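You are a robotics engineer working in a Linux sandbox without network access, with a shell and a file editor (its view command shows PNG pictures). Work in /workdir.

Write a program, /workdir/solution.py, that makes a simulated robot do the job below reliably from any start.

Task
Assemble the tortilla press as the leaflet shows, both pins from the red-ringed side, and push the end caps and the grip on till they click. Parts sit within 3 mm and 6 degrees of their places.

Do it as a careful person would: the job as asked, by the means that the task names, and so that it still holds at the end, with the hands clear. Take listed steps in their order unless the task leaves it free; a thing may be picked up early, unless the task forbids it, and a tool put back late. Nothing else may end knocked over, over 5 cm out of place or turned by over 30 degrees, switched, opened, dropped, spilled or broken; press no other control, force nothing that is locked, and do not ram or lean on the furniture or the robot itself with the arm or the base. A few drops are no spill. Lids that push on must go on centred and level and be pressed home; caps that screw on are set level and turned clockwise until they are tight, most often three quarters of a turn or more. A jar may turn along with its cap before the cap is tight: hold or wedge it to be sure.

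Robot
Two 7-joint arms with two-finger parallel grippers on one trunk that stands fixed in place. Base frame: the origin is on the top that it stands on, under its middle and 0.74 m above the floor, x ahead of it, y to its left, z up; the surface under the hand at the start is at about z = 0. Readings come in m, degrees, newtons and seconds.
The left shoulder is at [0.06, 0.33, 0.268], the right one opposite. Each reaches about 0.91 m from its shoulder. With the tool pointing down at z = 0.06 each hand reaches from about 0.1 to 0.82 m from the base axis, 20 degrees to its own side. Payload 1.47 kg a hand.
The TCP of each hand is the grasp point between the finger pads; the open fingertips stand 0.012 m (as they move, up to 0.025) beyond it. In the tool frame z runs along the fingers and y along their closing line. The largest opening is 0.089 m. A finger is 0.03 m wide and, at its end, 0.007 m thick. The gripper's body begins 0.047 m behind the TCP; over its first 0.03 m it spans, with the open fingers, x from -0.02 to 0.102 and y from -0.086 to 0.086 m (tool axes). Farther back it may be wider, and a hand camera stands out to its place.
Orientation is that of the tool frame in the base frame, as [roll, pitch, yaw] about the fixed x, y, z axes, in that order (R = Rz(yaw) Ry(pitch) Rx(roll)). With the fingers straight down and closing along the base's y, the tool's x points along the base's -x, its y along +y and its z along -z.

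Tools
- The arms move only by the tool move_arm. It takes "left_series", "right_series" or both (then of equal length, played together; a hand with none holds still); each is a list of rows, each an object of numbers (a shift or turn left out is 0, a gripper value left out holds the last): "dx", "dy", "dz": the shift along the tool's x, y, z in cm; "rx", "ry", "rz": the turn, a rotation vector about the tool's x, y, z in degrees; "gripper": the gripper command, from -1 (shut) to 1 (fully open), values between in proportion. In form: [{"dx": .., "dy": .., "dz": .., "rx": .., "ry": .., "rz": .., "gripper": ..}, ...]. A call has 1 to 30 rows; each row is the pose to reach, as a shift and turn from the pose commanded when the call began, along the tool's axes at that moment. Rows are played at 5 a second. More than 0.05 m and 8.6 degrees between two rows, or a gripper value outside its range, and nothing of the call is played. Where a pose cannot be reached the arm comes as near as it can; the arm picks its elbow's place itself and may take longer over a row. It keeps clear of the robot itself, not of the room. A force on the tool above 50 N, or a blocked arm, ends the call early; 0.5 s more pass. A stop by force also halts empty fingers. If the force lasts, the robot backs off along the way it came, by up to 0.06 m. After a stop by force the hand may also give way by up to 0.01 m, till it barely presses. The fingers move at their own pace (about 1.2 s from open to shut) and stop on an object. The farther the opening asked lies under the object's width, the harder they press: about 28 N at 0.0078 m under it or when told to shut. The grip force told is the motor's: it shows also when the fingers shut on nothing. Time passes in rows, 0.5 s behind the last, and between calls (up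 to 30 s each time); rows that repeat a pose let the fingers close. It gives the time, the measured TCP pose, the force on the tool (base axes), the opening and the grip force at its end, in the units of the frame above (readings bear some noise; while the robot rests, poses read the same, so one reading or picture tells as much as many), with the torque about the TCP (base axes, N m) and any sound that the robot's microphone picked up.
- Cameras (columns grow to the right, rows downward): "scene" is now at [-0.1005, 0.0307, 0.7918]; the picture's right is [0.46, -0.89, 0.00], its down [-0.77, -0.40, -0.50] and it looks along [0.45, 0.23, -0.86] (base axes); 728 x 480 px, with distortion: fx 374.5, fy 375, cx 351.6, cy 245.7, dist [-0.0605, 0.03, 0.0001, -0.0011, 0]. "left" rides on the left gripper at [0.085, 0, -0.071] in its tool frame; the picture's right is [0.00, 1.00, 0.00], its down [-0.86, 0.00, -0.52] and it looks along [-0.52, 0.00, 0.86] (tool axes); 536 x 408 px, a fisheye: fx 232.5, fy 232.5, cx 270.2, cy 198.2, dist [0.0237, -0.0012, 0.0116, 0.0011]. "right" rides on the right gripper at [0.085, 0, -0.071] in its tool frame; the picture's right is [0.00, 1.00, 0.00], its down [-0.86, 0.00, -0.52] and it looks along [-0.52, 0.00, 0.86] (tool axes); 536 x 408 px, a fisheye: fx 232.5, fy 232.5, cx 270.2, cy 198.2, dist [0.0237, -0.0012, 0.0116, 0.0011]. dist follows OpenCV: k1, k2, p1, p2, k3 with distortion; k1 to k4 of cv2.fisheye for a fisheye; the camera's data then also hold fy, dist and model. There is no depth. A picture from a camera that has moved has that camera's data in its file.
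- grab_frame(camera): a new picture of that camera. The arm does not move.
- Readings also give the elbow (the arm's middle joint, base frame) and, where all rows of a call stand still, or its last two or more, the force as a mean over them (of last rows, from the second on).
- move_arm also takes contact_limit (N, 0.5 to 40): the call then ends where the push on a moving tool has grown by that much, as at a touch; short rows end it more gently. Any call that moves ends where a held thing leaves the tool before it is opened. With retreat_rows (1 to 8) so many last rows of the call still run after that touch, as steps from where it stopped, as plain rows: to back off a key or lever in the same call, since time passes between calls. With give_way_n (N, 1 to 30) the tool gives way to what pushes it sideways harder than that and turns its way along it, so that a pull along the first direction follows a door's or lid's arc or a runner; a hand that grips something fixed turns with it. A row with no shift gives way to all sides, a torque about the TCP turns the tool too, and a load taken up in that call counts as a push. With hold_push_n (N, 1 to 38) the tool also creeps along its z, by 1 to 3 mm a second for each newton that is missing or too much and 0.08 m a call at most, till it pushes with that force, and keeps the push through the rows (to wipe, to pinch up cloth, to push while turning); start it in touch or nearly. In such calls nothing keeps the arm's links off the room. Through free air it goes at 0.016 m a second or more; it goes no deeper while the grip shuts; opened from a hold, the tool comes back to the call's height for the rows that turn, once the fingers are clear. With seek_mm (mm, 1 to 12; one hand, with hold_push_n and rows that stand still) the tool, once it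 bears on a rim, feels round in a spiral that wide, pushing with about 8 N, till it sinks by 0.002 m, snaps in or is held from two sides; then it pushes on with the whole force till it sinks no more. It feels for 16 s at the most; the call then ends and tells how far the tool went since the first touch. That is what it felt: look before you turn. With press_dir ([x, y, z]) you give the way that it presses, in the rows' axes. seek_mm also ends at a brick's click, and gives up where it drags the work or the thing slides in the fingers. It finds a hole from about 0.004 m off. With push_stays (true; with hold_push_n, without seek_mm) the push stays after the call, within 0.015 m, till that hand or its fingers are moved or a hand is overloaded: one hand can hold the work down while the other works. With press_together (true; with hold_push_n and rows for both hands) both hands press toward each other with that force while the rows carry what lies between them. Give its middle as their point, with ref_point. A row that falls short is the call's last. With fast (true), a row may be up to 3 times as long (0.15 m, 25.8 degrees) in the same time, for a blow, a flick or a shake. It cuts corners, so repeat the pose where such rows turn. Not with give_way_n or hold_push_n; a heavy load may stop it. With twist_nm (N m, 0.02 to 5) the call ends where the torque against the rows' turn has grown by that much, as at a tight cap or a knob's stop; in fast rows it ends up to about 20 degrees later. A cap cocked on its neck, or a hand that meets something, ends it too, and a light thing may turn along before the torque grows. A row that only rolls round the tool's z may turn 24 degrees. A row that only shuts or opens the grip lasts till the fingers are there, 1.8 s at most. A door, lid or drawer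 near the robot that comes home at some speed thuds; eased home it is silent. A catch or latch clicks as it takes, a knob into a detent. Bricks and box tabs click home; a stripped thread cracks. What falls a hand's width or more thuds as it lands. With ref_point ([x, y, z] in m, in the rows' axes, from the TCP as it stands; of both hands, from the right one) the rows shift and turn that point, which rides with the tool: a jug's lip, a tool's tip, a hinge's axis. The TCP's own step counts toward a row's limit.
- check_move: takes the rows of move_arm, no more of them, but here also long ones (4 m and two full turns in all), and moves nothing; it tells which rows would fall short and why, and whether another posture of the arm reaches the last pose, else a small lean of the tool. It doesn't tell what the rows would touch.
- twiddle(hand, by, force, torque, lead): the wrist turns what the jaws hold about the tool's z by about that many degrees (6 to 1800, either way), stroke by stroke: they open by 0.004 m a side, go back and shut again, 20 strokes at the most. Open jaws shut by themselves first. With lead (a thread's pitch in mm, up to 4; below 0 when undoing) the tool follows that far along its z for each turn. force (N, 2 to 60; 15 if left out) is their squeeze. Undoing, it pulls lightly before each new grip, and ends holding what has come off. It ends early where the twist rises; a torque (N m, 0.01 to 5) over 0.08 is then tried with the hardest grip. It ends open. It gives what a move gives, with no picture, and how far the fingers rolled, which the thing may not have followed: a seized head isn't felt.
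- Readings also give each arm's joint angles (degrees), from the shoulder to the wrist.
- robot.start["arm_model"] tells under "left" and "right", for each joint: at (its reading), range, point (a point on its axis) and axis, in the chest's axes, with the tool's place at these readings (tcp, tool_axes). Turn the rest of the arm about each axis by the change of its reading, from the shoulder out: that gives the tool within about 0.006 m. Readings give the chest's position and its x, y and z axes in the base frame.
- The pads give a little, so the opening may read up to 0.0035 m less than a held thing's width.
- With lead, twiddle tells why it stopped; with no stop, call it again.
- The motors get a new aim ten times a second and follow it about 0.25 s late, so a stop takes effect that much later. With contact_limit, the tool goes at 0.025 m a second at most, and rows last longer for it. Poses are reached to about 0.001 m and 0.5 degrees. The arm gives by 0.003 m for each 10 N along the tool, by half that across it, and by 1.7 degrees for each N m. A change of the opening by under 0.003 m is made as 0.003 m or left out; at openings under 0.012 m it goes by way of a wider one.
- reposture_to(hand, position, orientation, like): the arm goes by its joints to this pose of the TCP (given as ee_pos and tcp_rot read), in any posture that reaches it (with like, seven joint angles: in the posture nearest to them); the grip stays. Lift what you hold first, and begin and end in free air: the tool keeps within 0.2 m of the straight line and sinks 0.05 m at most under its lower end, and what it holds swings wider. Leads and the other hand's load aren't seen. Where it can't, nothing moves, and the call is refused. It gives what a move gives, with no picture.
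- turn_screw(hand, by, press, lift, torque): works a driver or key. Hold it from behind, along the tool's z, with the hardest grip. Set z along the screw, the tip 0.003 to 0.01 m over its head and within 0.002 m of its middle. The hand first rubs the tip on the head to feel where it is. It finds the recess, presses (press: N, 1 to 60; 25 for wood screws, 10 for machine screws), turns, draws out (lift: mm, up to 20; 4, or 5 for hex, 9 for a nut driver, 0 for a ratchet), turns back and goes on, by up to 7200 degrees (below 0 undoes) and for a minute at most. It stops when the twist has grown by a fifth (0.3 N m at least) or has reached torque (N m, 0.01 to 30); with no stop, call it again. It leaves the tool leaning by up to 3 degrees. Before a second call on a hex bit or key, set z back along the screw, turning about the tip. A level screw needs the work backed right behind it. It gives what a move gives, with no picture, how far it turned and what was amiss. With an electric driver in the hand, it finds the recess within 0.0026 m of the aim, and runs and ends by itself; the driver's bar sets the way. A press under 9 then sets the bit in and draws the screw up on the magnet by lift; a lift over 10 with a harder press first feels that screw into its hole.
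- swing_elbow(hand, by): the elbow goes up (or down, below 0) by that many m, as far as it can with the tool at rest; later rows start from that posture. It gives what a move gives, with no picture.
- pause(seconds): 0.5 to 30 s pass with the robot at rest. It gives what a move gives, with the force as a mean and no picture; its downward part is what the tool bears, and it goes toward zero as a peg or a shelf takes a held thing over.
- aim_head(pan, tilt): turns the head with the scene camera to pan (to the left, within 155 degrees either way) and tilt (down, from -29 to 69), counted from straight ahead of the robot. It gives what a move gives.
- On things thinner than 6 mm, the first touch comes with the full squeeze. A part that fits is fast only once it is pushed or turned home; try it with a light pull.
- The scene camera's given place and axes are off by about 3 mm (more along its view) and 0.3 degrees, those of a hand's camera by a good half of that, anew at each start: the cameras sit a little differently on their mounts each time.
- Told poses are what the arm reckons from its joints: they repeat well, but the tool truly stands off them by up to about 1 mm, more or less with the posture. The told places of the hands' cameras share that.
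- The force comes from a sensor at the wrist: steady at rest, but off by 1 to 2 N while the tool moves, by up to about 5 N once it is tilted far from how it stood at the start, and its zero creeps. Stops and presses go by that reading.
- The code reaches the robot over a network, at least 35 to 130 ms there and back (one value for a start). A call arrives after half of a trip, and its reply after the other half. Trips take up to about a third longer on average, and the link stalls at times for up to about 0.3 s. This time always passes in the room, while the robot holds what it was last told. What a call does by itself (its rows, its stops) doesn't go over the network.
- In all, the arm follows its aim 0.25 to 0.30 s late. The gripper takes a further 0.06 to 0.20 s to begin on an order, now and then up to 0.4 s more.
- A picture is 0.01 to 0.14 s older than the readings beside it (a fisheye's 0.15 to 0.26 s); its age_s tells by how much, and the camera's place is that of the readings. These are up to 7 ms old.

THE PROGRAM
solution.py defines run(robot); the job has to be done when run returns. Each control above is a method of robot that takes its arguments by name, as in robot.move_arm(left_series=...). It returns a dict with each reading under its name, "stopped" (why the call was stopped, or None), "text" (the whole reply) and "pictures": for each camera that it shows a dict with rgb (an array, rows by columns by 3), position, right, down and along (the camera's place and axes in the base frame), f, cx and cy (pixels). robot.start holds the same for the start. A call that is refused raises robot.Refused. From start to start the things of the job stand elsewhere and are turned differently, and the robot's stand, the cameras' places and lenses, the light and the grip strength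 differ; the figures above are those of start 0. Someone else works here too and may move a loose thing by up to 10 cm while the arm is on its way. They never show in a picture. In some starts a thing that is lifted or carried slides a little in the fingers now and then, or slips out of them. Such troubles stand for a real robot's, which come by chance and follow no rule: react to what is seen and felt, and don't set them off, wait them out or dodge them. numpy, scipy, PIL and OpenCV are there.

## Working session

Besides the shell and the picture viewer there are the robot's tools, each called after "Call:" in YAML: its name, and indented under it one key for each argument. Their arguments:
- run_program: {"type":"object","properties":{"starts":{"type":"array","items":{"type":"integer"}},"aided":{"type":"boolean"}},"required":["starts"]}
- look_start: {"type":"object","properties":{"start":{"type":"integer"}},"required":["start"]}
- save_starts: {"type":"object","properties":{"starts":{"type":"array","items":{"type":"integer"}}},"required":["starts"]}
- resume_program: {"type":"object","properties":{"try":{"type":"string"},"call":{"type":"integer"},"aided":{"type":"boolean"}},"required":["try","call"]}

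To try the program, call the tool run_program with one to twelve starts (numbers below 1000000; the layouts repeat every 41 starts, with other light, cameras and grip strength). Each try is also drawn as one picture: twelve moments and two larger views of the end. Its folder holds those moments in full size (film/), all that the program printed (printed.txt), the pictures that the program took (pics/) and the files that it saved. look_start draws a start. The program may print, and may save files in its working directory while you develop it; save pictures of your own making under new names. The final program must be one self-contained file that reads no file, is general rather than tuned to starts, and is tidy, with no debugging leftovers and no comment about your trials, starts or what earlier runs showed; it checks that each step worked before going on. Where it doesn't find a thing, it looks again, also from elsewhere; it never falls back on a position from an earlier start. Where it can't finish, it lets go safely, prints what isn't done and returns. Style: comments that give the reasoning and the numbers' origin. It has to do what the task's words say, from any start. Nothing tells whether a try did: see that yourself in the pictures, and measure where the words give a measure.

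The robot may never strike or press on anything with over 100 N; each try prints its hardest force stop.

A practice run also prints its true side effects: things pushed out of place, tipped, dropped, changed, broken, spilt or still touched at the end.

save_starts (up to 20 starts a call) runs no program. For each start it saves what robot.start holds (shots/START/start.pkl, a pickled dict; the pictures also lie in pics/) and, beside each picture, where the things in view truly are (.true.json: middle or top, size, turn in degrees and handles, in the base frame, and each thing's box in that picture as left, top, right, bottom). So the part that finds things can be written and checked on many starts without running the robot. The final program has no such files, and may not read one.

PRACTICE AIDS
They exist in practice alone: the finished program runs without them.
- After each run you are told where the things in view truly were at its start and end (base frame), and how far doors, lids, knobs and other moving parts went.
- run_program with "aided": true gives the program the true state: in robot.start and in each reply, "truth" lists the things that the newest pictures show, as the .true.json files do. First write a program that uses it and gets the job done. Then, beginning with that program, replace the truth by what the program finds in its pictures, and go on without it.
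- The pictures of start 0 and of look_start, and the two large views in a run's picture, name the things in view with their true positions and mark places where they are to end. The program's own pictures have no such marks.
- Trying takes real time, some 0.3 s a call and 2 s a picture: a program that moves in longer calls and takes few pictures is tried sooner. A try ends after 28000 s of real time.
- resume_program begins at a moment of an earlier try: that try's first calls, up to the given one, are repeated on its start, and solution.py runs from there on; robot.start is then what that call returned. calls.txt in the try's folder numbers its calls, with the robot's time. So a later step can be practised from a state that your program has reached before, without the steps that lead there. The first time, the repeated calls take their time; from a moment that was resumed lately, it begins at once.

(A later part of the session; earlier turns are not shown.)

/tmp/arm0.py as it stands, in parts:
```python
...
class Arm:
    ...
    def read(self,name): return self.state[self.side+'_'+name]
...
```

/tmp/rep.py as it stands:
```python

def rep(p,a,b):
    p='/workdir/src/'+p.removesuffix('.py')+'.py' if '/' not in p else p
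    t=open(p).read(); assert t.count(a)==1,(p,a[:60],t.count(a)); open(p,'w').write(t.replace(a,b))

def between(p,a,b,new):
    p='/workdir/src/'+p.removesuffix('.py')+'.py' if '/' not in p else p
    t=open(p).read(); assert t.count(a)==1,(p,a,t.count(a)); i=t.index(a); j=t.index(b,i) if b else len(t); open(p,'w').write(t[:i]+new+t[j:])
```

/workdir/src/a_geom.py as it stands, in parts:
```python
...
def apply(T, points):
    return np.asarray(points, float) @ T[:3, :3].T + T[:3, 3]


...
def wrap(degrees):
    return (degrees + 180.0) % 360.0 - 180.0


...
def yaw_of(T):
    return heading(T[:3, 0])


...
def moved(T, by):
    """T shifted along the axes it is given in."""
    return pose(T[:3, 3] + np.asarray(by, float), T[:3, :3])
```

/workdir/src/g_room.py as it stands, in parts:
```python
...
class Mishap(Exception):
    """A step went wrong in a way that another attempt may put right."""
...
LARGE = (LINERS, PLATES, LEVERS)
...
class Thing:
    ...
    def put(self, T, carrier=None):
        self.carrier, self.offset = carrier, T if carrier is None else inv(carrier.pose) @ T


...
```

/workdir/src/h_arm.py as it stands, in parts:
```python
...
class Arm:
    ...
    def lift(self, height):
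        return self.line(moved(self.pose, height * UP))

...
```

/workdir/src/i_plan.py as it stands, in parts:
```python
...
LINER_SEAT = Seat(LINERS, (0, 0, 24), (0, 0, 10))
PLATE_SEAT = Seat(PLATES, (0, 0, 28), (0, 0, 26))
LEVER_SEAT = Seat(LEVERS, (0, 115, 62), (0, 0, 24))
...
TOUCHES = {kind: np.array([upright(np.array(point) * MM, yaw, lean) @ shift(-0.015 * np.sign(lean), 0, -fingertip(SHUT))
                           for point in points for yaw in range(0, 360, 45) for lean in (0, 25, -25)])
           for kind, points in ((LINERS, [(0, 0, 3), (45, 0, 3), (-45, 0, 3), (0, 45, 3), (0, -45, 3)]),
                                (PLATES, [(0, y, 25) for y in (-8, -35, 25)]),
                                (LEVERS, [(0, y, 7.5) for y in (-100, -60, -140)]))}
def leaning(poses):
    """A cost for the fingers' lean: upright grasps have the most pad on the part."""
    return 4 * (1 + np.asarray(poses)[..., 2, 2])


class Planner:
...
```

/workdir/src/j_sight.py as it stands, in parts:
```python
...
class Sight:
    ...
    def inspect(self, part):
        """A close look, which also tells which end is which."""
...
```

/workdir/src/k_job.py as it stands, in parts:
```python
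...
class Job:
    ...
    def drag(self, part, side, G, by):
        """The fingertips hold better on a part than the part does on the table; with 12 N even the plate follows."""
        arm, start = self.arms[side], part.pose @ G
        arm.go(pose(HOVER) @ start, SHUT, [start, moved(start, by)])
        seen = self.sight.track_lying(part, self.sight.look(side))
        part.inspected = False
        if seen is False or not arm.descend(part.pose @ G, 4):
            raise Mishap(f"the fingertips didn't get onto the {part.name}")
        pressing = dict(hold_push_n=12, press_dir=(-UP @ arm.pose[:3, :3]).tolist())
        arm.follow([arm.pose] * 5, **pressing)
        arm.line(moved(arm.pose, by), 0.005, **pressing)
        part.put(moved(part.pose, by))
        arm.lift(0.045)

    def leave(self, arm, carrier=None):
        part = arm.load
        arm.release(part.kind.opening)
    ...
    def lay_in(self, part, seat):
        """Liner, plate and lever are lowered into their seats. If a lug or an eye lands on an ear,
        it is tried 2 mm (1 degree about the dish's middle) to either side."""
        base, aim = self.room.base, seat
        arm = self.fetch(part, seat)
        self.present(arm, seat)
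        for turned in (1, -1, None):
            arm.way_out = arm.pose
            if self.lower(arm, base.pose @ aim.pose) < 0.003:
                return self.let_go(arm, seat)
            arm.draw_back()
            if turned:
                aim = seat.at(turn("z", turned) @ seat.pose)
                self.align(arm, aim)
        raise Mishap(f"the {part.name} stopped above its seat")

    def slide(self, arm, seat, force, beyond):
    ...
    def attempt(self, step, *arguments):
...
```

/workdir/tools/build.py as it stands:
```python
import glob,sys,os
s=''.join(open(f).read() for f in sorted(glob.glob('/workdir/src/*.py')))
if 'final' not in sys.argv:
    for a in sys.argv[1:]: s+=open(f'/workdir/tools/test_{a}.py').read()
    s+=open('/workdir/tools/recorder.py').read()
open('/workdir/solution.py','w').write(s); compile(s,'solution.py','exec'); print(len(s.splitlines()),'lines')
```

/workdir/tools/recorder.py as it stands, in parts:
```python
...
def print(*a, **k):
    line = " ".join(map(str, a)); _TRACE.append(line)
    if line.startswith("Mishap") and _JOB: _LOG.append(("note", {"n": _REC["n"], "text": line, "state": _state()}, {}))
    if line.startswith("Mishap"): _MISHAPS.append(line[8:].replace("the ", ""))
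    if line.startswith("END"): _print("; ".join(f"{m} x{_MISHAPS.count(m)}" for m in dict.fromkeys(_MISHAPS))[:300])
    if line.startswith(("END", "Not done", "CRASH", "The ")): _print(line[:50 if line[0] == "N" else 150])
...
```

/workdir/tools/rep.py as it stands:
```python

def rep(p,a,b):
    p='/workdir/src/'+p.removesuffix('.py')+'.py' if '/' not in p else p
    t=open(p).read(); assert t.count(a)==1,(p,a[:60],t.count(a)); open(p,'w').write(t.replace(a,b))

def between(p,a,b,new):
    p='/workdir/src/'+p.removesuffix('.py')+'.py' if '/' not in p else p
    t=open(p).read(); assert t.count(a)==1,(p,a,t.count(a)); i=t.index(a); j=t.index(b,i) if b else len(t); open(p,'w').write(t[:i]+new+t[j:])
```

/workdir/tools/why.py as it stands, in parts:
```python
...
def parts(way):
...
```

```bash
cd /workdir; cat > tools/test_drag.py <<'E'


def _TEST():
    """Drags each of the three large parts once before it is taken."""
    holds, direct, drag = Planner.holds, Planner.direct, Job.drag
    done, rng = set(), np.random.default_rng()
    for kind in LARGE:
        if rng.random() < 0.6:
            TOUCHES[kind] = TOUCHES[kind][leaning(TOUCHES[kind]) > 0.1]
    fetching = []
    fetch = Job.fetch
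    def fetch2(job, part, seat):
        fetching[:] = [part]
        try: return fetch(job, part, seat)
        finally: fetching.clear()
    Job.fetch = fetch2
    barred = lambda part: part.kind in LARGE and part.name not in done and part in fetching
    Planner.holds = lambda self, part: [] if barred(part) else holds(self, part)
    Planner.direct = lambda self, part, seat: [] if barred(part) else direct(self, part, seat)
    dragging = Planner.dragging
    def dragging2(self, part):
        way = dragging(self, part); done.add(part.name)
        if way is None: print("TEST no drag", part.name)
        return way
    Planner.dragging = dragging2
    def drag2(job, part, side, G, by):
        before = part.pose
        print("TEST drag", part.name, side, "lean %.0f" % np.degrees(np.arccos(-G[2, 2])), by)
        drag(job, part, side, G, by)
        job.sight.inspect(part)
        print("TEST dragged", part.name, (part.middle - apply(before, part.kind.middle))[:2] * 1000, "turned %.0f" % wrap(yaw_of(part.pose) - yaw_of(before)))
    Job.drag = drag2
    Job.assemble = lambda job: [job.attempt(*s) for s in ((job.sight.survey,), (job.lay_in, job.room.parts[0], LINER_SEAT), (job.lay_in, job.room.parts[1], PLATE_SEAT), (job.fetch, job.room.parts[2], LEVER_SEAT), (job.recover, True))]
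E
python3 tools/build.py drag
```

```text
2516 lines
```

Call:
run_program:
  starts: [389,20,6]
  aided: true

```text
start 389: the program ran to its end; ended at 230 s after 127 calls; force stops 0; side effects: none; picture: runs/048_start389/film.png
truly, at the start (base frame, m): tortilla press base middle [0.252, -0.21, 0.036], turned -95.0 degrees; press liner middle [0.255, -0.415, 0.011], turned 176.0 degrees; pressing plate middle [0.218, 0.011, 0.013], turned -2.0 degrees; press lever middle [0.253, 0.154, 0.008], turned -96.0 degrees; press pin middle [0.378, -0.571, 0.02], turned 6.0 degrees; press pin middle [0.436, -0.564, 0.02], turned -173.0 degrees; lever grip middle [0.306, 0.213, 0.011], turned -91.0 degrees; end cap middle [0.228, -0.566, 0.01], turned -55.0 degrees; end cap middle [0.288, -0.595, 0.01], turned -122.0 degrees; leaflet middle [0.496, -0.116, 0.133], turned -90.0 degrees; stove front left knob middle [0.036, -0.935, 0.117], turned to 180.0 degrees (shut 180.0, open 0.0)
truly, at the end (base frame, m): tortilla press base middle [0.252, -0.21, 0.036], turned -95.0 degrees; press liner middle [0.251, -0.225, 0.035], turned -95.0 degrees; pressing plate middle [0.232, -0.209, 0.041], turned -95.0 degrees; press lever middle [0.299, 0.098, 0.008], turned -45.0 degrees; press pin middle [0.378, -0.571, 0.02], turned 6.0 degrees; press pin middle [0.436, -0.564, 0.02], turned -173.0 degrees; lever grip middle [0.306, 0.213, 0.011], turned -91.0 degrees; end cap middle [0.228, -0.566, 0.01], turned -55.0 degrees; end cap middle [0.288, -0.595, 0.01], turned -122.0 degrees; leaflet middle [0.496, -0.116, 0.133], turned -90.0 degrees
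truly, parts that move: stove front left knob turns from 180 (shut) to 0 (open) degrees: 180 at the start, 180 to 180 on the way, 180 at the end

END calls=127 t=230.1 cpu=37

start 20: the program ran to its end; ended at 226 s after 129 calls; force stops 0; side effects: none; picture: runs/048_start20/film.png
truly, at the start (base frame, m): tortilla press base middle [0.252, -0.21, 0.036], turned -95.0 degrees; press liner middle [0.255, -0.415, 0.011], turned 176.0 degrees; pressing plate middle [0.218, 0.011, 0.013], turned -2.0 degrees; press lever middle [0.253, 0.154, 0.008], turned -96.0 degrees; press pin middle [0.378, -0.571, 0.02], turned 6.0 degrees; press pin middle [0.436, -0.564, 0.02], turned -173.0 degrees; lever grip middle [0.306, 0.213, 0.011], turned -91.0 degrees; end cap middle [0.228, -0.566, 0.01], turned -55.0 degrees; end cap middle [0.288, -0.595, 0.01], turned -122.0 degrees; stove front left knob middle [0.036, -0.935, 0.117], turned to 180.0 degrees (shut 180.0, open 0.0); leaflet middle [0.496, -0.116, 0.133], turned -90.0 degrees
truly, at the end (base frame, m): tortilla press base middle [0.252, -0.21, 0.036], turned -95.0 degrees; press liner middle [0.251, -0.225, 0.035], turned -95.0 degrees; pressing plate middle [0.232, -0.208, 0.041], turned -95.0 degrees; press lever middle [0.245, 0.149, 0.008], turned -90.0 degrees; lever grip middle [0.306, 0.213, 0.011], turned -91.0 degrees; leaflet middle [0.496, -0.116, 0.133], turned -90.0 degrees
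truly, parts that move: stove front left knob turns from 180 (shut) to 0 (open) degrees: 180 at the start, 180 to 180 on the way, 180 at the end

END calls=129 t=226.2 cpu=39

start 6: the program ran to its end; ended at 286 s after 151 calls; force stops 0; side effects: none; picture: runs/048_start6/film.png
truly, at the start (base frame, m): tortilla press base middle [0.276, -0.256, 0.036], turned -89.0 degrees; press liner middle [0.263, -0.457, 0.011], turned 175.0 degrees; pressing plate middle [0.208, -0.042, 0.013], turned 180.0 degrees; press lever middle [0.302, 0.101, 0.008], turned -93.0 degrees; press pin middle [0.318, -0.599, 0.02], turned -5.0 degrees; press pin middle [0.377, -0.604, 0.02], turned 175.0 degrees; lever grip middle [0.396, 0.185, 0.011], turned -64.0 degrees; end cap middle [0.235, -0.576, 0.01], turned -85.0 degrees; end cap middle [0.088, -0.576, 0.01], turned -122.0 degrees; leaflet middle [0.553, -0.217, 0.133], turned -96.0 degrees; stove front left knob middle [0.086, -0.985, 0.117], turned to 180.0 degrees (shut 180.0, open 0.0)
truly, at the end (base frame, m): tortilla press base middle [0.305, -0.296, 0.036], turned -92.0 degrees; press liner middle [0.304, -0.311, 0.035], turned -92.0 degrees; pressing plate middle [0.285, -0.295, 0.041], turned -92.0 degrees; press lever middle [0.338, 0.111, 0.008], turned -91.0 degrees; lever grip middle [0.396, 0.185, 0.011], turned -64.0 degrees; leaflet middle [0.553, -0.217, 0.133], turned -96.0 degrees
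truly, parts that move: stove front left knob turns from 180 (shut) to 0 (open) degrees: 180 at the start, 180 to 180 on the way, 180 at the end
liner stopped above its seat x1; liner didn't stay on press x1
END calls=151 t=285.6 cpu=82
```

```bash
cd /workdir; for s in 389 20 6; do echo == $s; grep -A8 -n "TEST drag " runs/048_start$s/trace.txt | grep -v "^--" | cut -c1-170; done; grep -n -B12 -A25 "stopped above" runs/048_start6/trace.txt | cut -c1-170
```

```text
== 389
7:TEST drag liner right lean 0 [0.0386 0.0104 0.    ]
8-   #26 track liner True 0.97/0.97/0.97 n=256 d=(1.2 -0.1 0.0 | 0.0 0.0 -0.9)
9-   #27 t=60.3 r lim=4 F=[-0.1, -0.3, 1.1] w=0.0 TOUCH
10-   #30 t=66.1 r lim=None F=[-0.1, 0.0, 0.0] w=0.004 LEFT
11-#30 t=66.1 inspect liner
12-   #32 search liner(312.1 -409.4 0.0 | 0.0 0.0 176.1)
13-TEST dragged liner [39.6893  7.4441] turned -0
14-#32 t=67.8 pick liner right lean 24 at (312.1 -409.4 0.0 | 0.0 0.0 176.1)
15-   #36 track liner True 0.93/0.93/0.93 n=163 d=(-1.0 0.8 0.0 | 0.0 0.0 -0.2)
29:TEST drag plate left lean 0 [0.0386 0.0104 0.    ]
30-   #57 track plate True 0.83/0.83/0.83 n=320 d=(1.7 -0.3 0.0 | 0.0 0.0 0.4)
31-   #58 t=112.3 l lim=4 F=[0.0, 0.1, 0.6] w=0.0044 TOUCH
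32-   #60 t=116.4 l lim=None F=[0.1, 1.5, 2.1] w=0.0036 LEFT
33-#61 t=117.8 inspect plate
34-   #63 search plate(246.3 36.8 0.0 | 0.0 0.0 -2.7)
35-TEST dragged plate [28.0121  4.7184] turned -0
36-#63 t=119.7 pick plate left lean 0 at (246.3 36.8 0.0 | 0.0 0.0 -2.7)
37-   #66 track plate True 0.86/0.86/0.86 n=349 d=(-0.5 -0.6 0.0 | 0.0 0.0 -0.2)
54:TEST drag lever left lean 25 [-0.0104  0.0386  0.    ]
55-   swing {'hand': 'left', 'by': 0.02681022881969996} [13.3, -21.6, 29.1, 152.8, 9.2, 60.3, -14.3]
56-   #92 track lever True 0.66/0.66/0.66/0.33/0.38 n=185 d=(-1.2 0.7 0.0 | 0.0 0.0 0.0)
57-   #93 t=171.6 l lim=4 F=[-0.2, 0.2, -0.1] w=0.0032 
58-   #96 t=178.1 l lim=None F=[-0.5, 0.2, 0.0] w=0.004 LEFT
59-#96 t=178.1 inspect lever
60-   #98 search lever(359.6 184.4 8.0 | 0.0 0.0 -93.1)
61-TEST dragged lever [-5.7655 35.8055] turned 3
62-#98 t=180.6 pick lever right lean 0 at (359.6 184.4 8.0 | 0.0 0.0 -93.1)
== 20
6:TEST drag liner left lean 25 [0.0386 0.0104 0.    ]
7-   #28 track liner True 0.85/0.85/0.84 n=216 d=(-0.0 1.3 0.0 | 0.0 0.0 -0.7)
8-   #29 t=61.4 l lim=4 F=[0.0, 0.4, 2.0] w=0.0037 
9-   #32 t=67.0 l lim=None F=[0.1, 0.3, -0.2] w=0.0041 LEFT
10-#32 t=67.0 inspect liner
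11-   swing {'hand': 'right', 'by': 0.02786626471126507} [-31.8, -43.2, 15.1, 167.7, 12.4, 55.1, 122.1]
12-   #39 search liner(309.7 -405.3 0.0 | 0.0 0.0 177.0)
13-TEST dragged liner [38.5783 10.5151] turned 0
14-#39 t=78.4 pick liner right lean 24 at (309.7 -405.3 0.0 | 0.0 0.0 177.0)
29:TEST drag plate left lean 25 [0.0386 0.0104 0.    ]
30-   #61 track plate True 0.77/0.77/0.77 n=381 d=(1.9 -1.7 0.0 | 0.0 0.0 -0.1)
31-   #62 t=116.6 l lim=4 F=[-0.2, 0.3, 0.3] w=0.0 TOUCH
32-   #65 t=122.1 l lim=None F=[-0.4, 0.2, -0.1] w=0.0041 LEFT
33-#65 t=122.1 inspect plate
34-   #67 search plate(255.0 39.5 0.0 | 0.0 0.0 0.0)
35-TEST dragged plate [38.1718  6.5038] turned 2
36-#67 t=124.3 pick plate left lean 0 at (255.0 39.5 0.0 | 0.0 0.0 0.0)
37-   #70 track plate True 0.80/0.80/0.80 n=348 d=(-1.0 -0.5 0.0 | 0.0 0.0 -0.0)
53:TEST drag lever right lean 0 [-0.0104  0.0386  0.    ]
54-   #95 track lever True 0.75/0.76/0.76/0.32/0.46 n=194 d=(-0.9 2.9 0.0 | 0.0 0.0 0.1)
55-   #96 t=175.4 r lim=4 F=[-0.2, 0.4, 0.5] w=0.0044 TOUCH
56-   #99 t=180.6 r lim=None F=[-0.2, 0.3, 0.1] w=0.0041 LEFT
57-#99 t=180.6 inspect lever
58-   #102 search lever(355.4 171.2 8.0 | 0.0 0.0 -100.1)
59-TEST dragged lever [-7.079  36.9847] turned -4
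60-#102 t=183.6 pick lever right lean 0 at (355.4 171.2 8.0 | 0.0 0.0 -100.1)
61-   swing {'hand': 'right', 'by': 0.037854532091512676} [48.7, 28.6, 26.2, 107.9, -17.0, 47.3, 94.0]
== 6
7:TEST drag liner right lean 25 [ 0.0386 -0.0104  0.    ]
8-   swing {'hand': 'right', 'by': 0.028788439053400443} [-19.9, -30.0, 15.2, 167.3, -14.3, 47.9, 115.7]
9-   #21 track liner True 0.96/0.96/0.95 n=197 d=(-0.3 -2.6 0.0 | 0.0 0.0 0.6)
10-   #22 t=50.2 r lim=4 F=[-0.6, 0.4, 0.5] w=0.0052 TOUCH
11-   #25 t=56.0 r lim=None F=[-0.2, 0.1, -0.2] w=0.0039 LEFT
12-#25 t=56.0 inspect liner
13-   #27 search liner(316.7 -468.7 0.0 | 0.0 0.0 176.0)
14-TEST dragged liner [39.3655 -8.2728] turned 1
15-#27 t=58.4 pick liner right lean 24 at (316.7 -468.7 0.0 | 0.0 0.0 176.0)
91:TEST drag plate left lean 0 [0.0386 0.0104 0.    ]
92-   #96 track plate True 0.90/0.90/0.90 n=321 d=(2.2 -4.2 0.0 | 0.0 0.0 0.2)
93-   #97 t=193.2 l lim=4 F=[0.3, 0.2, 0.3] w=0.0036 TOUCH
94-   #100 t=198.9 l lim=None F=[0.4, 0.1, 0.1] w=0.0039 LEFT
95-#100 t=198.9 inspect plate
96-   #102 search plate(248.0 -54.8 0.0 | 0.0 0.0 -178.1)
97-TEST dragged plate [37.2775 11.98  ] turned 2
98-#102 t=200.3 pick plate left lean 0 at (248.0 -54.8 0.0 | 0.0 0.0 -178.1)
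99-   #105 track plate True 0.90/0.90/0.90 n=331 d=(-0.6 -0.4 0.0 | 0.0 0.0 0.1)
115:TEST drag lever left lean 25 [0.0386 0.0104 0.    ]
116-   #127 track lever True 0.78/0.78/0.78/0.34/0.22 n=231 d=(2.0 -0.9 0.0 | 0.0 0.0 -0.2)
117-   #128 t=247.3 l lim=4 F=[0.4, -0.3, 0.4] w=0.0036 TOUCH
118-   #131 t=252.4 l lim=None F=[0.4, 0.0, -0.1] w=0.0039 LEFT
119-#131 t=252.4 inspect lever
120-   #133 search lever(453.0 107.3 8.0 | 0.0 0.0 -91.6)
121-TEST dragged lever [36.5215  9.0414] turned 1
122-#133 t=254.7 pick lever right lean 0 at (453.0 107.3 8.0 | 0.0 0.0 -91.6)
123-   swing {'hand': 'right', 'by': 0.032124816587701936} [29.6, 26.7, 27.1, 111.1, -16.3, 46.0, 66.9]
34-   lowered to 4.1
35-   #51 t=94.1 r lim=10 F=[3.3, 1.1, -1.7] w=0.0265 
36-   #52 track liner held True 0.93/0.92/0.93 n=115 d=(-0.3 -0.4 1.7 | -0.0 0.8 -0.0)
37-   #52 track base None 0.23/0.33 n=9 d=(0.0 0.0 0.0 | 0.0 0.0 0.0)
38-   #53 t=95.5 r lim=5 F=[2.2, 0.9, -0.6] w=0.0265 
39-   #54 track liner held True 0.92/0.92/0.92 n=115 d=(-0.0 -0.0 -0.2 | 0.0 -0.0 -0.0)
40-   #54 track base None 0.27/0.51 n=9 d=(0.0 0.0 0.0 | 0.0 0.0 0.0)
41-   #55 t=97.0 r lim=5 F=[1.4, 0.7, -0.6] w=0.0265 
42-   #56 t=98.2 r lim=4 F=[1.2, 0.6, -1.0] w=0.0265 TOUCH
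43-   #57 t=99.6 r lim=4 F=[0.7, 0.6, -1.8] w=0.0265 TOUCH
44-   lowered to 4.3
45-   #58 t=100.8 r lim=10 F=[3.0, 0.9, -1.1] w=0.0265 
46:Mishap: the liner stopped above its seat
47-#58 t=100.8 recover 
48-#59 t=102.2 present right
49-   #61 track liner held True 0.87/0.87/0.87 n=115 d=(-0.1 -0.2 0.9 | -0.0 0.5 -0.0)
50-   #61 track base None 0.14/0.14 n=2 d=(0.0 0.0 0.0 | 0.0 0.0 0.0)
51-   #62 t=106.7 r lim=5 F=[-0.5, 0.2, -0.7] w=0.0265 
52-   #63 track liner held True 0.94/0.94/0.93 n=115 d=(0.0 -0.1 0.0 | -0.0 0.0 0.0)
53-   #63 track base None 0.31/0.54 n=8 d=(0.0 0.0 0.0 | 0.0 0.0 0.0)
54-   #64 t=108.2 r lim=5 F=[0.0, 0.3, -0.9] w=0.0265 
55-   #65 t=109.8 r lim=4 F=[-0.2, 0.3, -1.3] w=0.026 TOUCH
56-   lowered to 2.5
57-   #68 track base True 0.10/0.47/0.50/0.38/0.15 n=239 d=(-3.3 -2.2 -0.2 | 0.0 0.0 0.0)
58-   #68 track liner False 0.29/0.65/0.68 n=160 d=(0.0 0.0 0.0 | 0.0 0.0 0.0)
59-#68 t=112.4 find liner
60-   #68 search liner MISSING
61-   #70 search liner MISSING
62-   #70 track base False 0.21/0.24/0.25/0.44/0.21 n=348 d=(0.0 0.0 0.0 | 0.0 0.0 0.0)
63-   #70 search base(304.1 -294.5 0.0 | 0.0 0.0 -92.0)
64-Mishap: the liner didn't stay on the press
65-#70 t=117.1 recover 
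66-#70 t=117.1 recover 
67-#70 t=117.1 inspect base
68-   #72 search base(305.1 -295.0 0.0 | 0.0 0.0 -92.0)
69-   #72 track base True 0.75/0.75/0.75/0.79/0.36 n=332 d=(0.0 0.2 -0.1 | 0.0 0.0 -0.0)
70-#72 t=137.0 inspect liner
71-   #74 search liner MISSING
```

```bash
cd /workdir; sed -n 15,92p runs/048_start6/trace.txt | cut -c1-170; grep -c "track base None" runs/04[0-7]*/trace.txt | grep -v ":0" | head -40
```

```text
#27 t=58.4 pick liner right lean 24 at (316.7 -468.7 0.0 | 0.0 0.0 176.0)
   #32 track liner True 0.96/0.96/0.96 n=163 d=(0.4 -1.0 0.0 | 0.0 0.0 -0.1)
   #33 t=70.2 r lim=6 F=[-0.3, -0.2, -0.2] w=0.04 
#36 t=73.8 present right
   #40 track liner held True 0.89/0.89/0.89 n=117 d=(0.0 -0.2 0.8 | -0.0 0.1 0.0)
   #40 track base None 0.16/0.11 n=4 d=(0.0 0.0 0.0 | 0.0 0.0 0.0)
   #41 t=83.0 r lim=5 F=[3.6, 0.9, 0.1] w=0.026 
   #42 track liner held True 0.78/0.89/0.89 n=115 d=(-0.5 -0.6 2.6 | -0.0 1.2 -0.0)
   #42 track base None 0.08/0.25 n=12 d=(0.0 0.0 0.0 | 0.0 0.0 0.0)
   #43 t=84.4 r lim=5 F=[4.5, 1.8, 0.0] w=0.0265 
   #44 t=86.0 r lim=4 F=[2.5, 0.7, 0.3] w=0.0265 TOUCH
   #45 t=87.1 r lim=4 F=[3.7, 0.5, -0.9] w=0.0265 TOUCH
   lowered to 6.0
   #46 t=88.1 r lim=10 F=[5.1, -0.6, -1.5] w=0.0265 
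   #47 track liner held True 0.69/0.74/0.88 n=118 d=(-0.2 1.6 -0.7 | 0.0 -0.4 -0.0)
   #47 track base None 0.20/0.53 n=11 d=(0.0 0.0 0.0 | 0.0 0.0 0.0)
   #48 t=89.6 r lim=5 F=[4.8, 1.3, -1.1] w=0.0265 
   #49 t=91.2 r lim=4 F=[2.8, 0.3, -0.1] w=0.0265 TOUCH
   #50 t=92.9 r lim=4 F=[1.8, 1.3, -0.9] w=0.0265 TOUCH
   lowered to 4.1
   #51 t=94.1 r lim=10 F=[3.3, 1.1, -1.7] w=0.0265 
   #52 track liner held True 0.93/0.92/0.93 n=115 d=(-0.3 -0.4 1.7 | -0.0 0.8 -0.0)
   #52 track base None 0.23/0.33 n=9 d=(0.0 0.0 0.0 | 0.0 0.0 0.0)
   #53 t=95.5 r lim=5 F=[2.2, 0.9, -0.6] w=0.0265 
   #54 track liner held True 0.92/0.92/0.92 n=115 d=(-0.0 -0.0 -0.2 | 0.0 -0.0 -0.0)
   #54 track base None 0.27/0.51 n=9 d=(0.0 0.0 0.0 | 0.0 0.0 0.0)
   #55 t=97.0 r lim=5 F=[1.4, 0.7, -0.6] w=0.0265 
   #56 t=98.2 r lim=4 F=[1.2, 0.6, -1.0] w=0.0265 TOUCH
   #57 t=99.6 r lim=4 F=[0.7, 0.6, -1.8] w=0.0265 TOUCH
   lowered to 4.3
   #58 t=100.8 r lim=10 F=[3.0, 0.9, -1.1] w=0.0265 
Mishap: the liner stopped above its seat
#58 t=100.8 recover 
#59 t=102.2 present right
   #61 track liner held True 0.87/0.87/0.87 n=115 d=(-0.1 -0.2 0.9 | -0.0 0.5 -0.0)
   #61 track base None 0.14/0.14 n=2 d=(0.0 0.0 0.0 | 0.0 0.0 0.0)
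   #62 t=106.7 r lim=5 F=[-0.5, 0.2, -0.7] w=0.0265 
   #63 track liner held True 0.94/0.94/0.93 n=115 d=(0.0 -0.1 0.0 | -0.0 0.0 0.0)
   #63 track base None 0.31/0.54 n=8 d=(0.0 0.0 0.0 | 0.0 0.0 0.0)
   #64 t=108.2 r lim=5 F=[0.0, 0.3, -0.9] w=0.0265 
   #65 t=109.8 r lim=4 F=[-0.2, 0.3, -1.3] w=0.026 TOUCH
   lowered to 2.5
   #68 track base True 0.10/0.47/0.50/0.38/0.15 n=239 d=(-3.3 -2.2 -0.2 | 0.0 0.0 0.0)
   #68 track liner False 0.29/0.65/0.68 n=160 d=(0.0 0.0 0.0 | 0.0 0.0 0.0)
#68 t=112.4 find liner
   #68 search liner MISSING
   #70 search liner MISSING
   #70 track base False 0.21/0.24/0.25/0.44/0.21 n=348 d=(0.0 0.0 0.0 | 0.0 0.0 0.0)
   #70 search base(304.1 -294.5 0.0 | 0.0 0.0 -92.0)
Mishap: the liner didn't stay on the press
#70 t=117.1 recover 
#70 t=117.1 recover 
#70 t=117.1 inspect base
   #72 search base(305.1 -295.0 0.0 | 0.0 0.0 -92.0)
   #72 track base True 0.75/0.75/0.75/0.79/0.36 n=332 d=(0.0 0.2 -0.1 | 0.0 0.0 -0.0)
#72 t=137.0 inspect liner
   #74 search liner MISSING
   #74 track base True 0.70/0.70/0.70 n=362 d=(0.1 -0.4 0.1 | 0.0 0.0 -0.1)
#74 t=145.5 pick liner right lean 12 at (278.3 -254.8 27.4 | -0.5 0.6 -90.0)
   swing {'hand': 'right', 'by': 0.02786842555839269} [6.6, -50.2, -13.1, 174.7, -4.6, 52.3, -62.6]
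   swing {'hand': 'right', 'by': 0.029398019569266236} [-6.9, -40.4, -13.3, 171.3, 4.0, 52.8, -109.4]
   #79 track liner True 0.96/0.96/0.96 n=203 d=(-0.1 0.2 0.0 | 0.0 0.0 -0.1)
   #80 t=169.9 r lim=6 F=[0.0, 0.1, -0.4] w=0.04 
   #83 t=173.5 r lim=8 F=[-0.7, -0.3, -1.2] w=0.026 
#84 t=174.9 present right
   #86 track liner held True 0.97/0.97/0.97 n=154 d=(-0.2 -0.0 0.5 | -0.0 0.3 -0.0)
   #86 track base True 0.64/0.65/0.65 n=131 d=(-0.4 -0.3 0.0 | 0.0 0.0 0.1)
   #87 t=179.7 r lim=5 F=[-0.2, -0.1, -1.2] w=0.026 
   #88 track liner held True 0.97/0.97/0.97 n=154 d=(0.0 -0.0 -0.0 | -0.0 0.0 -0.0)
   #88 track base True 0.77/0.77/0.77 n=350 d=(0.7 -0.2 0.7 | 0.0 0.0 -0.0)
   #89 t=181.2 r lim=5 F=[-0.5, 0.1, -0.9] w=0.026 
   #90 t=183.4 r lim=4 F=[-0.1, 0.1, 0.4] w=0.026 TOUCH
   lowered to -1.1
   #93 track base True 0.77/0.77/0.77 n=409 d=(-0.4 -0.1 0.1 | 0.0 0.0 -0.0)
   #93 track liner True 0.97/0.97/0.98 n=200 d=(-0.8 -0.5 0.0 | 0.0 0.0 0.3)
   seated liner True (-0.8 -0.5 0.0 | 0.0 0.0 0.3)
TEST drag plate left lean 0 [0.0386 0.0104 0.    ]
   #96 track plate True 0.90/0.90/0.90 n=321 d=(2.2 -4.2 0.0 | 0.0 0.0 0.2)
runs/041_start299/trace.txt:2
runs/041_start307/trace.txt:2
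runs/042_start311/trace.txt:1
runs/042_start316/trace.txt:1
runs/042_start348/trace.txt:2
runs/043_start322/trace.txt:1
runs/043_start328/trace.txt:1
runs/047_start364/trace.txt:1
runs/047_start369/trace.txt:1
```

```bash
cd /workdir; cat > /tmp/e.py <<'E'
exec(open('/workdir/tools/rep.py').read())
rep('k_job','''        part.put(moved(part.pose, by))
        arm.lift(0.045)
''','''        part.put(moved(part.pose, by))
        # Any call ends where the fingers part from a thing, so the lift is made in two.
        arm.lift(0.01)
        arm.lift(0.04)
''')
rep('k_job','''        raise Mishap(f"the {part.name} stopped above its seat")
''','''        # Hidden under the part, the base may have been moved unseen.
        base.inspected = False
        raise Mishap(f"the {part.name} stopped above its seat")
''')
E
python3 /tmp/e.py; python3 tools/build.py upend
```

```text
2514 lines
```

Call:
run_program:
  starts: [369,399,20,30]
  aided: true

```text
start 369: the program ran to its end; ended at 575 s after 342 calls; force stops 0; side effects: none; picture: runs/049_start369/film.png
truly, at the start (base frame, m): tortilla press base middle [0.356, 0.252, 0.036], turned -88.0 degrees; press liner middle [0.331, 0.042, 0.011], turned -176.0 degrees; pressing plate middle [0.391, 0.467, 0.013], turned -179.0 degrees; press lever middle [0.352, 0.607, 0.008], turned -90.0 degrees; press pin middle [0.525, -0.005, 0.02], turned -11.0 degrees; press pin middle [0.583, -0.016, 0.02], turned 169.0 degrees; lever grip middle [0.416, 0.666, 0.011], turned -70.0 degrees; end cap middle [0.393, -0.125, 0.01], turned -118.0 degrees; end cap middle [0.185, -0.05, 0.01], turned -69.0 degrees; pin rest middle [0.555, -0.004, 0.011], turned -101.0 degrees; leaflet middle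 [0.645, 0.292, 0.133], turned -92.0 degrees
truly, at the end (base frame, m): tortilla press base middle [0.358, 0.252, 0.036], turned -89.0 degrees; press liner middle [0.359, 0.236, 0.035], turned -89.0 degrees; pressing plate middle [0.338, 0.252, 0.041], turned -89.0 degrees; press lever middle [0.359, 0.253, 0.062], turned -89.0 degrees; press pin middle [0.473, 0.253, 0.061], turned 1.0 degrees; press pin middle [0.243, 0.248, 0.038], turned -179.0 degrees; lever grip middle [0.26, 0.25, 0.062], turned -89.0 degrees; end cap middle [0.472, 0.287, 0.061], turned -179.0 degrees; end cap middle [0.242, 0.281, 0.038], turned 1.0 degrees; leaflet middle [0.645, 0.292, 0.133], turned -92.0 degrees; pin rest middle [0.555, -0.004, 0.011], turned -101.0 degrees
truly, parts that move: stove front left knob turns from 180 (shut) to 0 (open) degrees: 180 at the start, 180 to 180 on the way, 180 at the end

END calls=342 t=575.1 cpu=62

start 399: the program ran to its end; ended at 696 s after 417 calls; force stops 0; side effects: none; picture: runs/049_start399/film.png
truly, at the start (base frame, m): tortilla press base middle [0.372, -0.207, 0.036], turned -44.0 degrees; press liner middle [0.508, -0.353, 0.011], turned -129.0 degrees; pressing plate middle [0.201, -0.076, 0.013], turned -47.0 degrees; press lever middle [0.123, 0.023, 0.008], turned -43.0 degrees; press pin middle [0.744, -0.375, 0.02], turned 81.0 degrees; press pin middle [0.753, -0.317, 0.02], turned -99.0 degrees; lever grip middle [0.109, 0.176, 0.011], turned -46.0 degrees; end cap middle [0.46, -0.534, 0.01], turned -50.0 degrees; end cap middle [0.503, -0.586, 0.01], turned -14.0 degrees; leaflet middle [0.491, 0.051, 0.133], turned -51.0 degrees
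truly, at the end (base frame, m): tortilla press base middle [0.375, -0.204, 0.036], turned -44.0 degrees; press liner middle [0.387, -0.215, 0.035], turned -44.0 degrees; pressing plate middle [0.361, -0.219, 0.041], turned -44.0 degrees; press lever middle [0.376, -0.203, 0.062], turned -44.0 degrees; press pin middle [0.296, -0.288, 0.039], turned 46.0 degrees; press pin middle [0.456, -0.122, 0.061], turned -134.0 degrees; lever grip middle [0.308, -0.275, 0.062], turned -44.0 degrees; end cap middle [0.272, -0.265, 0.039], turned -134.0 degrees; end cap middle [0.431, -0.099, 0.062], turned -134.0 degrees; leaflet middle [0.491, 0.051, 0.133], turned -51.0 degrees
truly, parts that move: stove front left knob turns from 180 (shut) to 0 (open) degrees: 180 at the start, 180 to 180 on the way, 180 at the end

END calls=417 t=696.0 cpu=77

start 20: the program ran to its end; ended at 550 s after 161 calls; force stops 0; side effects: none; picture: runs/049_start20/film.png
truly, at the start (base frame, m): tortilla press base middle [0.252, -0.21, 0.036], turned -95.0 degrees; press liner middle [0.255, -0.415, 0.011], turned 176.0 degrees; pressing plate middle [0.218, 0.011, 0.013], turned -2.0 degrees; press lever middle [0.253, 0.154, 0.008], turned -96.0 degrees; press pin middle [0.378, -0.571, 0.02], turned 6.0 degrees; press pin middle [0.436, -0.564, 0.02], turned -173.0 degrees; lever grip middle [0.306, 0.213, 0.011], turned -91.0 degrees; end cap middle [0.228, -0.566, 0.01], turned -55.0 degrees; end cap middle [0.288, -0.595, 0.01], turned -122.0 degrees; stove front left knob middle [0.036, -0.935, 0.117], turned to 180.0 degrees (shut 180.0, open 0.0); leaflet middle [0.496, -0.116, 0.133], turned -90.0 degrees
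truly, at the end (base frame, m): tortilla press base middle [0.211, -0.228, 0.036], turned -95.0 degrees; press liner middle [0.21, -0.243, 0.035], turned -95.0 degrees; pressing plate middle [0.192, -0.227, 0.041], turned -95.0 degrees; press lever middle [0.253, 0.154, 0.008], turned -96.0 degrees; press pin middle [0.378, -0.571, 0.02], turned 6.0 degrees; press pin middle [0.436, -0.564, 0.02], turned -173.0 degrees; lever grip middle [0.306, 0.213, 0.011], turned -91.0 degrees; end cap middle [0.228, -0.566, 0.01], turned -55.0 degrees; end cap middle [0.288, -0.595, 0.01], turned -122.0 degrees; pin rest middle [0.406, -0.561, 0.011], turned -83.0 degrees; leaflet middle [0.496, -0.116, 0.133], turned -90.0 degrees
truly, parts that move: stove front left knob turns from 180 (shut) to 0 (open) degrees: 180 at the start, 180 to 180 on the way, 180 at the end
Not done: pin the plate, cap the plate's pin, clic
liner met something before its place x1; no hand can take pin to its place x8
END calls=161 t=550.4 cpu=1147

start 30: the program ran to its end; ended at 799 s after 459 calls; force stops 0; side effects: none; picture: runs/049_start30/film.png
truly, at the start (base frame, m): tortilla press base middle [0.372, -0.207, 0.036], turned -44.0 degrees; press liner middle [0.508, -0.353, 0.011], turned -129.0 degrees; pressing plate middle [0.201, -0.076, 0.013], turned -47.0 degrees; press lever middle [0.123, 0.023, 0.008], turned -43.0 degrees; press pin middle [0.744, -0.375, 0.02], turned 81.0 degrees; press pin middle [0.753, -0.317, 0.02], turned -99.0 degrees; lever grip middle [0.109, 0.176, 0.011], turned -46.0 degrees; end cap middle [0.46, -0.534, 0.01], turned -50.0 degrees; end cap middle [0.503, -0.586, 0.01], turned -14.0 degrees; leaflet middle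 [0.491, 0.05, 0.133], turned -51.0 degrees
truly, at the end (base frame, m): tortilla press base middle [0.451, -0.328, 0.036], turned -53.0 degrees; press liner middle [0.459, -0.341, 0.035], turned -54.0 degrees; pressing plate middle [0.434, -0.339, 0.041], turned -53.0 degrees; press lever middle [0.452, -0.327, 0.062], turned -53.0 degrees; press pin middle [0.544, -0.26, 0.061], turned 37.0 degrees; press pin middle [0.359, -0.397, 0.039], turned -143.0 degrees; lever grip middle [0.373, -0.387, 0.062], turned -53.0 degrees; end cap middle [0.339, -0.37, 0.039], turned 37.0 degrees; end cap middle [0.523, -0.233, 0.061], turned -143.0 degrees; leaflet middle [0.491, 0.05, 0.133], turned -51.0 degrees
truly, parts that move: stove front left knob turns from 180 (shut) to 0 (open) degrees: 180 at the start, 180 to 180 on the way, 180 at the end
liner slipped out of fingers x1; base wasn't where it had been x1
END calls=459 t=799.0 cpu=113
```

```bash
cd /workdir; cut -c1-200 runs/049_start20/trace.txt | grep -v "lim=" | head -120
```

```text
   #21 search base(246.6 -210.0 0.0 | 0.0 0.0 -94.5); liner(271.1 -416.0 0.0 | 0.0 0.0 176.5); plate(217.7 32.7 0.0 | 0.0 0.0 -1.8); lever(364.3 143.6 8.0 | 0.0 0.0 -96.2); grip(341.2 215.4 11.0 | 0.0
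#21 t=27.7 inspect cap
   #25 search cap(291.4 -588.2 9.7 | -0.0 3.0 57.9)
   hole 0.010661542
   hole 0.77911913
   upended False
#31 t=61.2 tip_over cap
TEST not stood no hand can tip the cap over
#31 t=61.2 recover 
#32 t=68.5 inspect cap
   #35 search cap(223.7 -559.5 9.7 | 0.0 3.0 124.8)
   hole -0.012259603
   hole 0.8078075
   upended False
#41 t=79.6 tip_over cap
TEST not stood no hand can tip the cap over
#41 t=79.6 recover 
#42 t=82.6 recover 
#42 t=82.6 inspect base
   #46 search base(252.4 -209.2 0.0 | 0.0 0.0 -94.6)
   #46 track base True 0.82/0.82/0.82/0.81/0.38 n=462 d=(-0.1 0.0 0.4 | 0.0 0.0 -0.0)
#46 t=88.6 pick liner right lean 35 at (271.1 -416.0 0.0 | 0.0 0.0 176.5)
   #49 track liner True 0.86/0.86/0.86 n=150 d=(0.6 0.6 0.0 | 0.0 0.0 -0.4)
#53 t=103.5 present right
   swing {'hand': 'right', 'by': 0.04048627250431335} [-11.0, -42.0, 36.4, 161.4, -3.0, 78.3, -48.8]
   swing {'hand': 'right', 'by': 0.04004053059361567} [21.8, -31.5, 17.7, 166.3, -18.6, 68.9, -39.5]
   #59 track liner held True 0.81/0.81/0.82/0.82/0.13 n=95 d=(-0.2 -0.2 1.2 | -0.0 0.3 -0.0)
   #59 track base None 0.00/0.00 n=0 d=(0.0 0.0 0.0 | 0.0 0.0 0.0)
Mishap: the liner met something before its place
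#60 t=114.9 recover 
#61 t=115.9 review 
#61 t=115.9 recover 
#61 t=115.9 lay right
   #65 track liner held False 0.28/0.30/0.53/0.38/0.10 n=96 d=(0.0 0.0 0.0 | 0.0 0.0 0.0)
   lowered to 1.5
#68 t=128.4 inspect base
   #71 search base(211.9 -227.4 0.0 | 0.0 0.0 -95.1)
   #73 search base(211.9 -227.4 0.0 | 0.0 0.0 -95.0)
   #73 track base True 0.79/0.79/0.79/0.79/0.34 n=456 d=(-0.0 0.0 0.3 | 0.0 0.0 0.0)
#73 t=134.3 inspect liner
   #76 search liner(272.4 -415.6 0.0 | 0.0 0.0 176.5)
#76 t=141.7 pick liner right lean 35 at (272.4 -415.6 0.0 | 0.0 0.0 176.5)
   #78 track liner True 0.84/0.84/0.84 n=149 d=(1.8 0.2 0.0 | 0.0 0.0 0.2)
#82 t=152.1 present right
   #86 track liner held True 0.86/0.86/0.86 n=107 d=(-0.3 -0.2 2.1 | 0.0 0.5 0.0)
   #86 track base None 0.00/0.00 n=0 d=(0.0 0.0 0.0 | 0.0 0.0 0.0)
   #88 track liner held True 0.79/0.79/0.80/0.80/0.12 n=97 d=(-0.1 -0.1 0.0 | 0.0 0.0 -0.0)
   #88 track base None 0.00/0.00 n=0 d=(0.0 0.0 0.0 | 0.0 0.0 0.0)
   lowered to 0.7
   #93 track base True 0.94/0.93/0.63 n=144 d=(0.5 0.4 1.1 | 0.0 0.0 0.1)
   #93 track liner True 0.88/0.88/0.88 n=148 d=(-0.7 0.4 0.0 | 0.0 0.0 -0.3)
   seated liner True (-0.7 0.4 0.0 | 0.0 0.0 -0.3)
#93 t=168.2 pick plate right lean 24 at (217.7 32.7 0.0 | 0.0 0.0 -1.8)
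   #101 track plate True 0.96/0.96/0.96 n=309 d=(1.3 -2.8 0.0 | 0.0 0.0 0.2)
#105 t=190.1 present right
   swing {'hand': 'right', 'by': 0.03372977868196613} [53.4, -36.7, 13.9, 155.9, -17.4, 51.9, 77.9]
   swing {'hand': 'right', 'by': 0.12204427706701391} [34.8, -58.0, -11.8, 166.2, 14.4, 64.8, -78.6]
   swing {'hand': 'right', 'by': 0.030621499474867135} [32.9, -42.9, -14.0, 154.8, 9.1, 82.9, -131.6]
   #115 track plate held True 0.91/0.91/0.91 n=320 d=(0.0 0.5 -0.7 | -0.0 -0.0 0.0)
   #115 track base True 0.78/0.78/0.77 n=41 d=(0.0 -1.0 0.0 | 0.0 0.0 0.1)
   #117 track plate held True 0.89/0.89/0.89 n=320 d=(0.0 0.1 0.0 | -0.1 -0.0 -0.0)
   #117 track base True 0.86/0.87/0.87 n=57 d=(0.4 -0.3 -0.0 | 0.0 0.0 -0.1)
   lowered to -0.1
   #122 track base True 0.88/0.88/0.88 n=229 d=(-0.1 -0.5 0.1 | 0.0 0.0 -0.0)
   #122 track plate True 0.79/0.78/0.78 n=313 d=(-0.1 0.9 0.0 | 0.0 0.0 0.3)
   seated plate True (-0.1 0.9 0.0 | 0.0 0.0 0.3)
#122 t=216.2 make_reachable 
#122 t=216.2 inspect lever
   #125 search lever(363.9 141.5 8.0 | 0.0 0.0 -96.1)
#125 t=220.1 inspect grip
   #127 search grip(342.1 213.4 11.0 | 0.0 0.0 -0.5)
   hole 0.6796284
#129 t=226.3 inspect pin
   #134 search pin(439.8 -585.0 19.5 | 0.0 0.0 -82.8)
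#134 t=235.3 inspect pin
   #136 search pin(381.3 -592.1 19.5 | 0.0 0.0 -84.2)
   seated plate True (-0.1 0.9 0.0 | 0.0 0.0 0.3)
#136 t=238.0 make_reachable 
#136 t=238.0 inspect pin
   #138 search pin(439.0 -585.5 19.5 | 0.0 0.0 -82.8)
Mishap: no hand can take the pin to its place
#138 t=269.4 recover 
   seated plate True (-0.1 0.9 0.0 | 0.0 0.0 0.3)
#140 t=302.0 make_reachable 
#140 t=302.0 inspect pin
   #142 search pin(439.1 -585.0 19.5 | 0.0 0.0 -82.8)
Mishap: no hand can take the pin to its place
#142 t=306.3 recover 
   seated plate True (-0.1 0.9 0.0 | 0.0 0.0 0.3)
#143 t=337.6 make_reachable 
#143 t=337.6 inspect pin
   #145 search pin(439.5 -585.5 19.5 | 0.0 0.0 -82.8)
Mishap: no hand can take the pin to its place
#145 t=341.7 recover 
   seated plate True (-0.1 0.9 0.0 | 0.0 0.0 0.3)
#146 t=373.0 make_reachable 
#146 t=373.0 inspect pin
   #148 search pin(439.4 -585.2 19.5 | 0.0 0.0 -82.8)
Mishap: no hand can take the pin to its place
#148 t=377.2 recover 
   seated plate True (-0.1 0.9 0.0 | 0.0 0.0 0.3)
#149 t=408.4 make_reachable 
#149 t=408.4 inspect pin
   #151 search pin(439.7 -585.4 19.5 | 0.0 0.0 -82.7)
Mishap: no hand can take the pin to its place
#151 t=412.8 recover 
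   seated plate True (-0.1 0.9 0.0 | 0.0 0.0 0.3)
#152 t=444.1 make_reachable 
#152 t=444.1 inspect pin
   #154 search pin(439.6 -585.4 19.5 | 0.0 0.0 -82.8)
Mishap: no hand can take the pin to its place
#154 t=448.1 recover 
   seated plate True (-0.1 0.9 0.0 | 0.0 0.0 0.3)
#155 t=479.4 make_reachable 
#155 t=479.4 inspect pin
   #157 search pin(439.2 -585.0 19.5 | 0.0 0.0 -82.8)
Mishap: no hand can take the pin to its place
#157 t=483.8 recover 
   seated plate True (-0.1 0.9 0.0 | 0.0 0.0 0.3)
#158 t=515.1 make_reachable 
```

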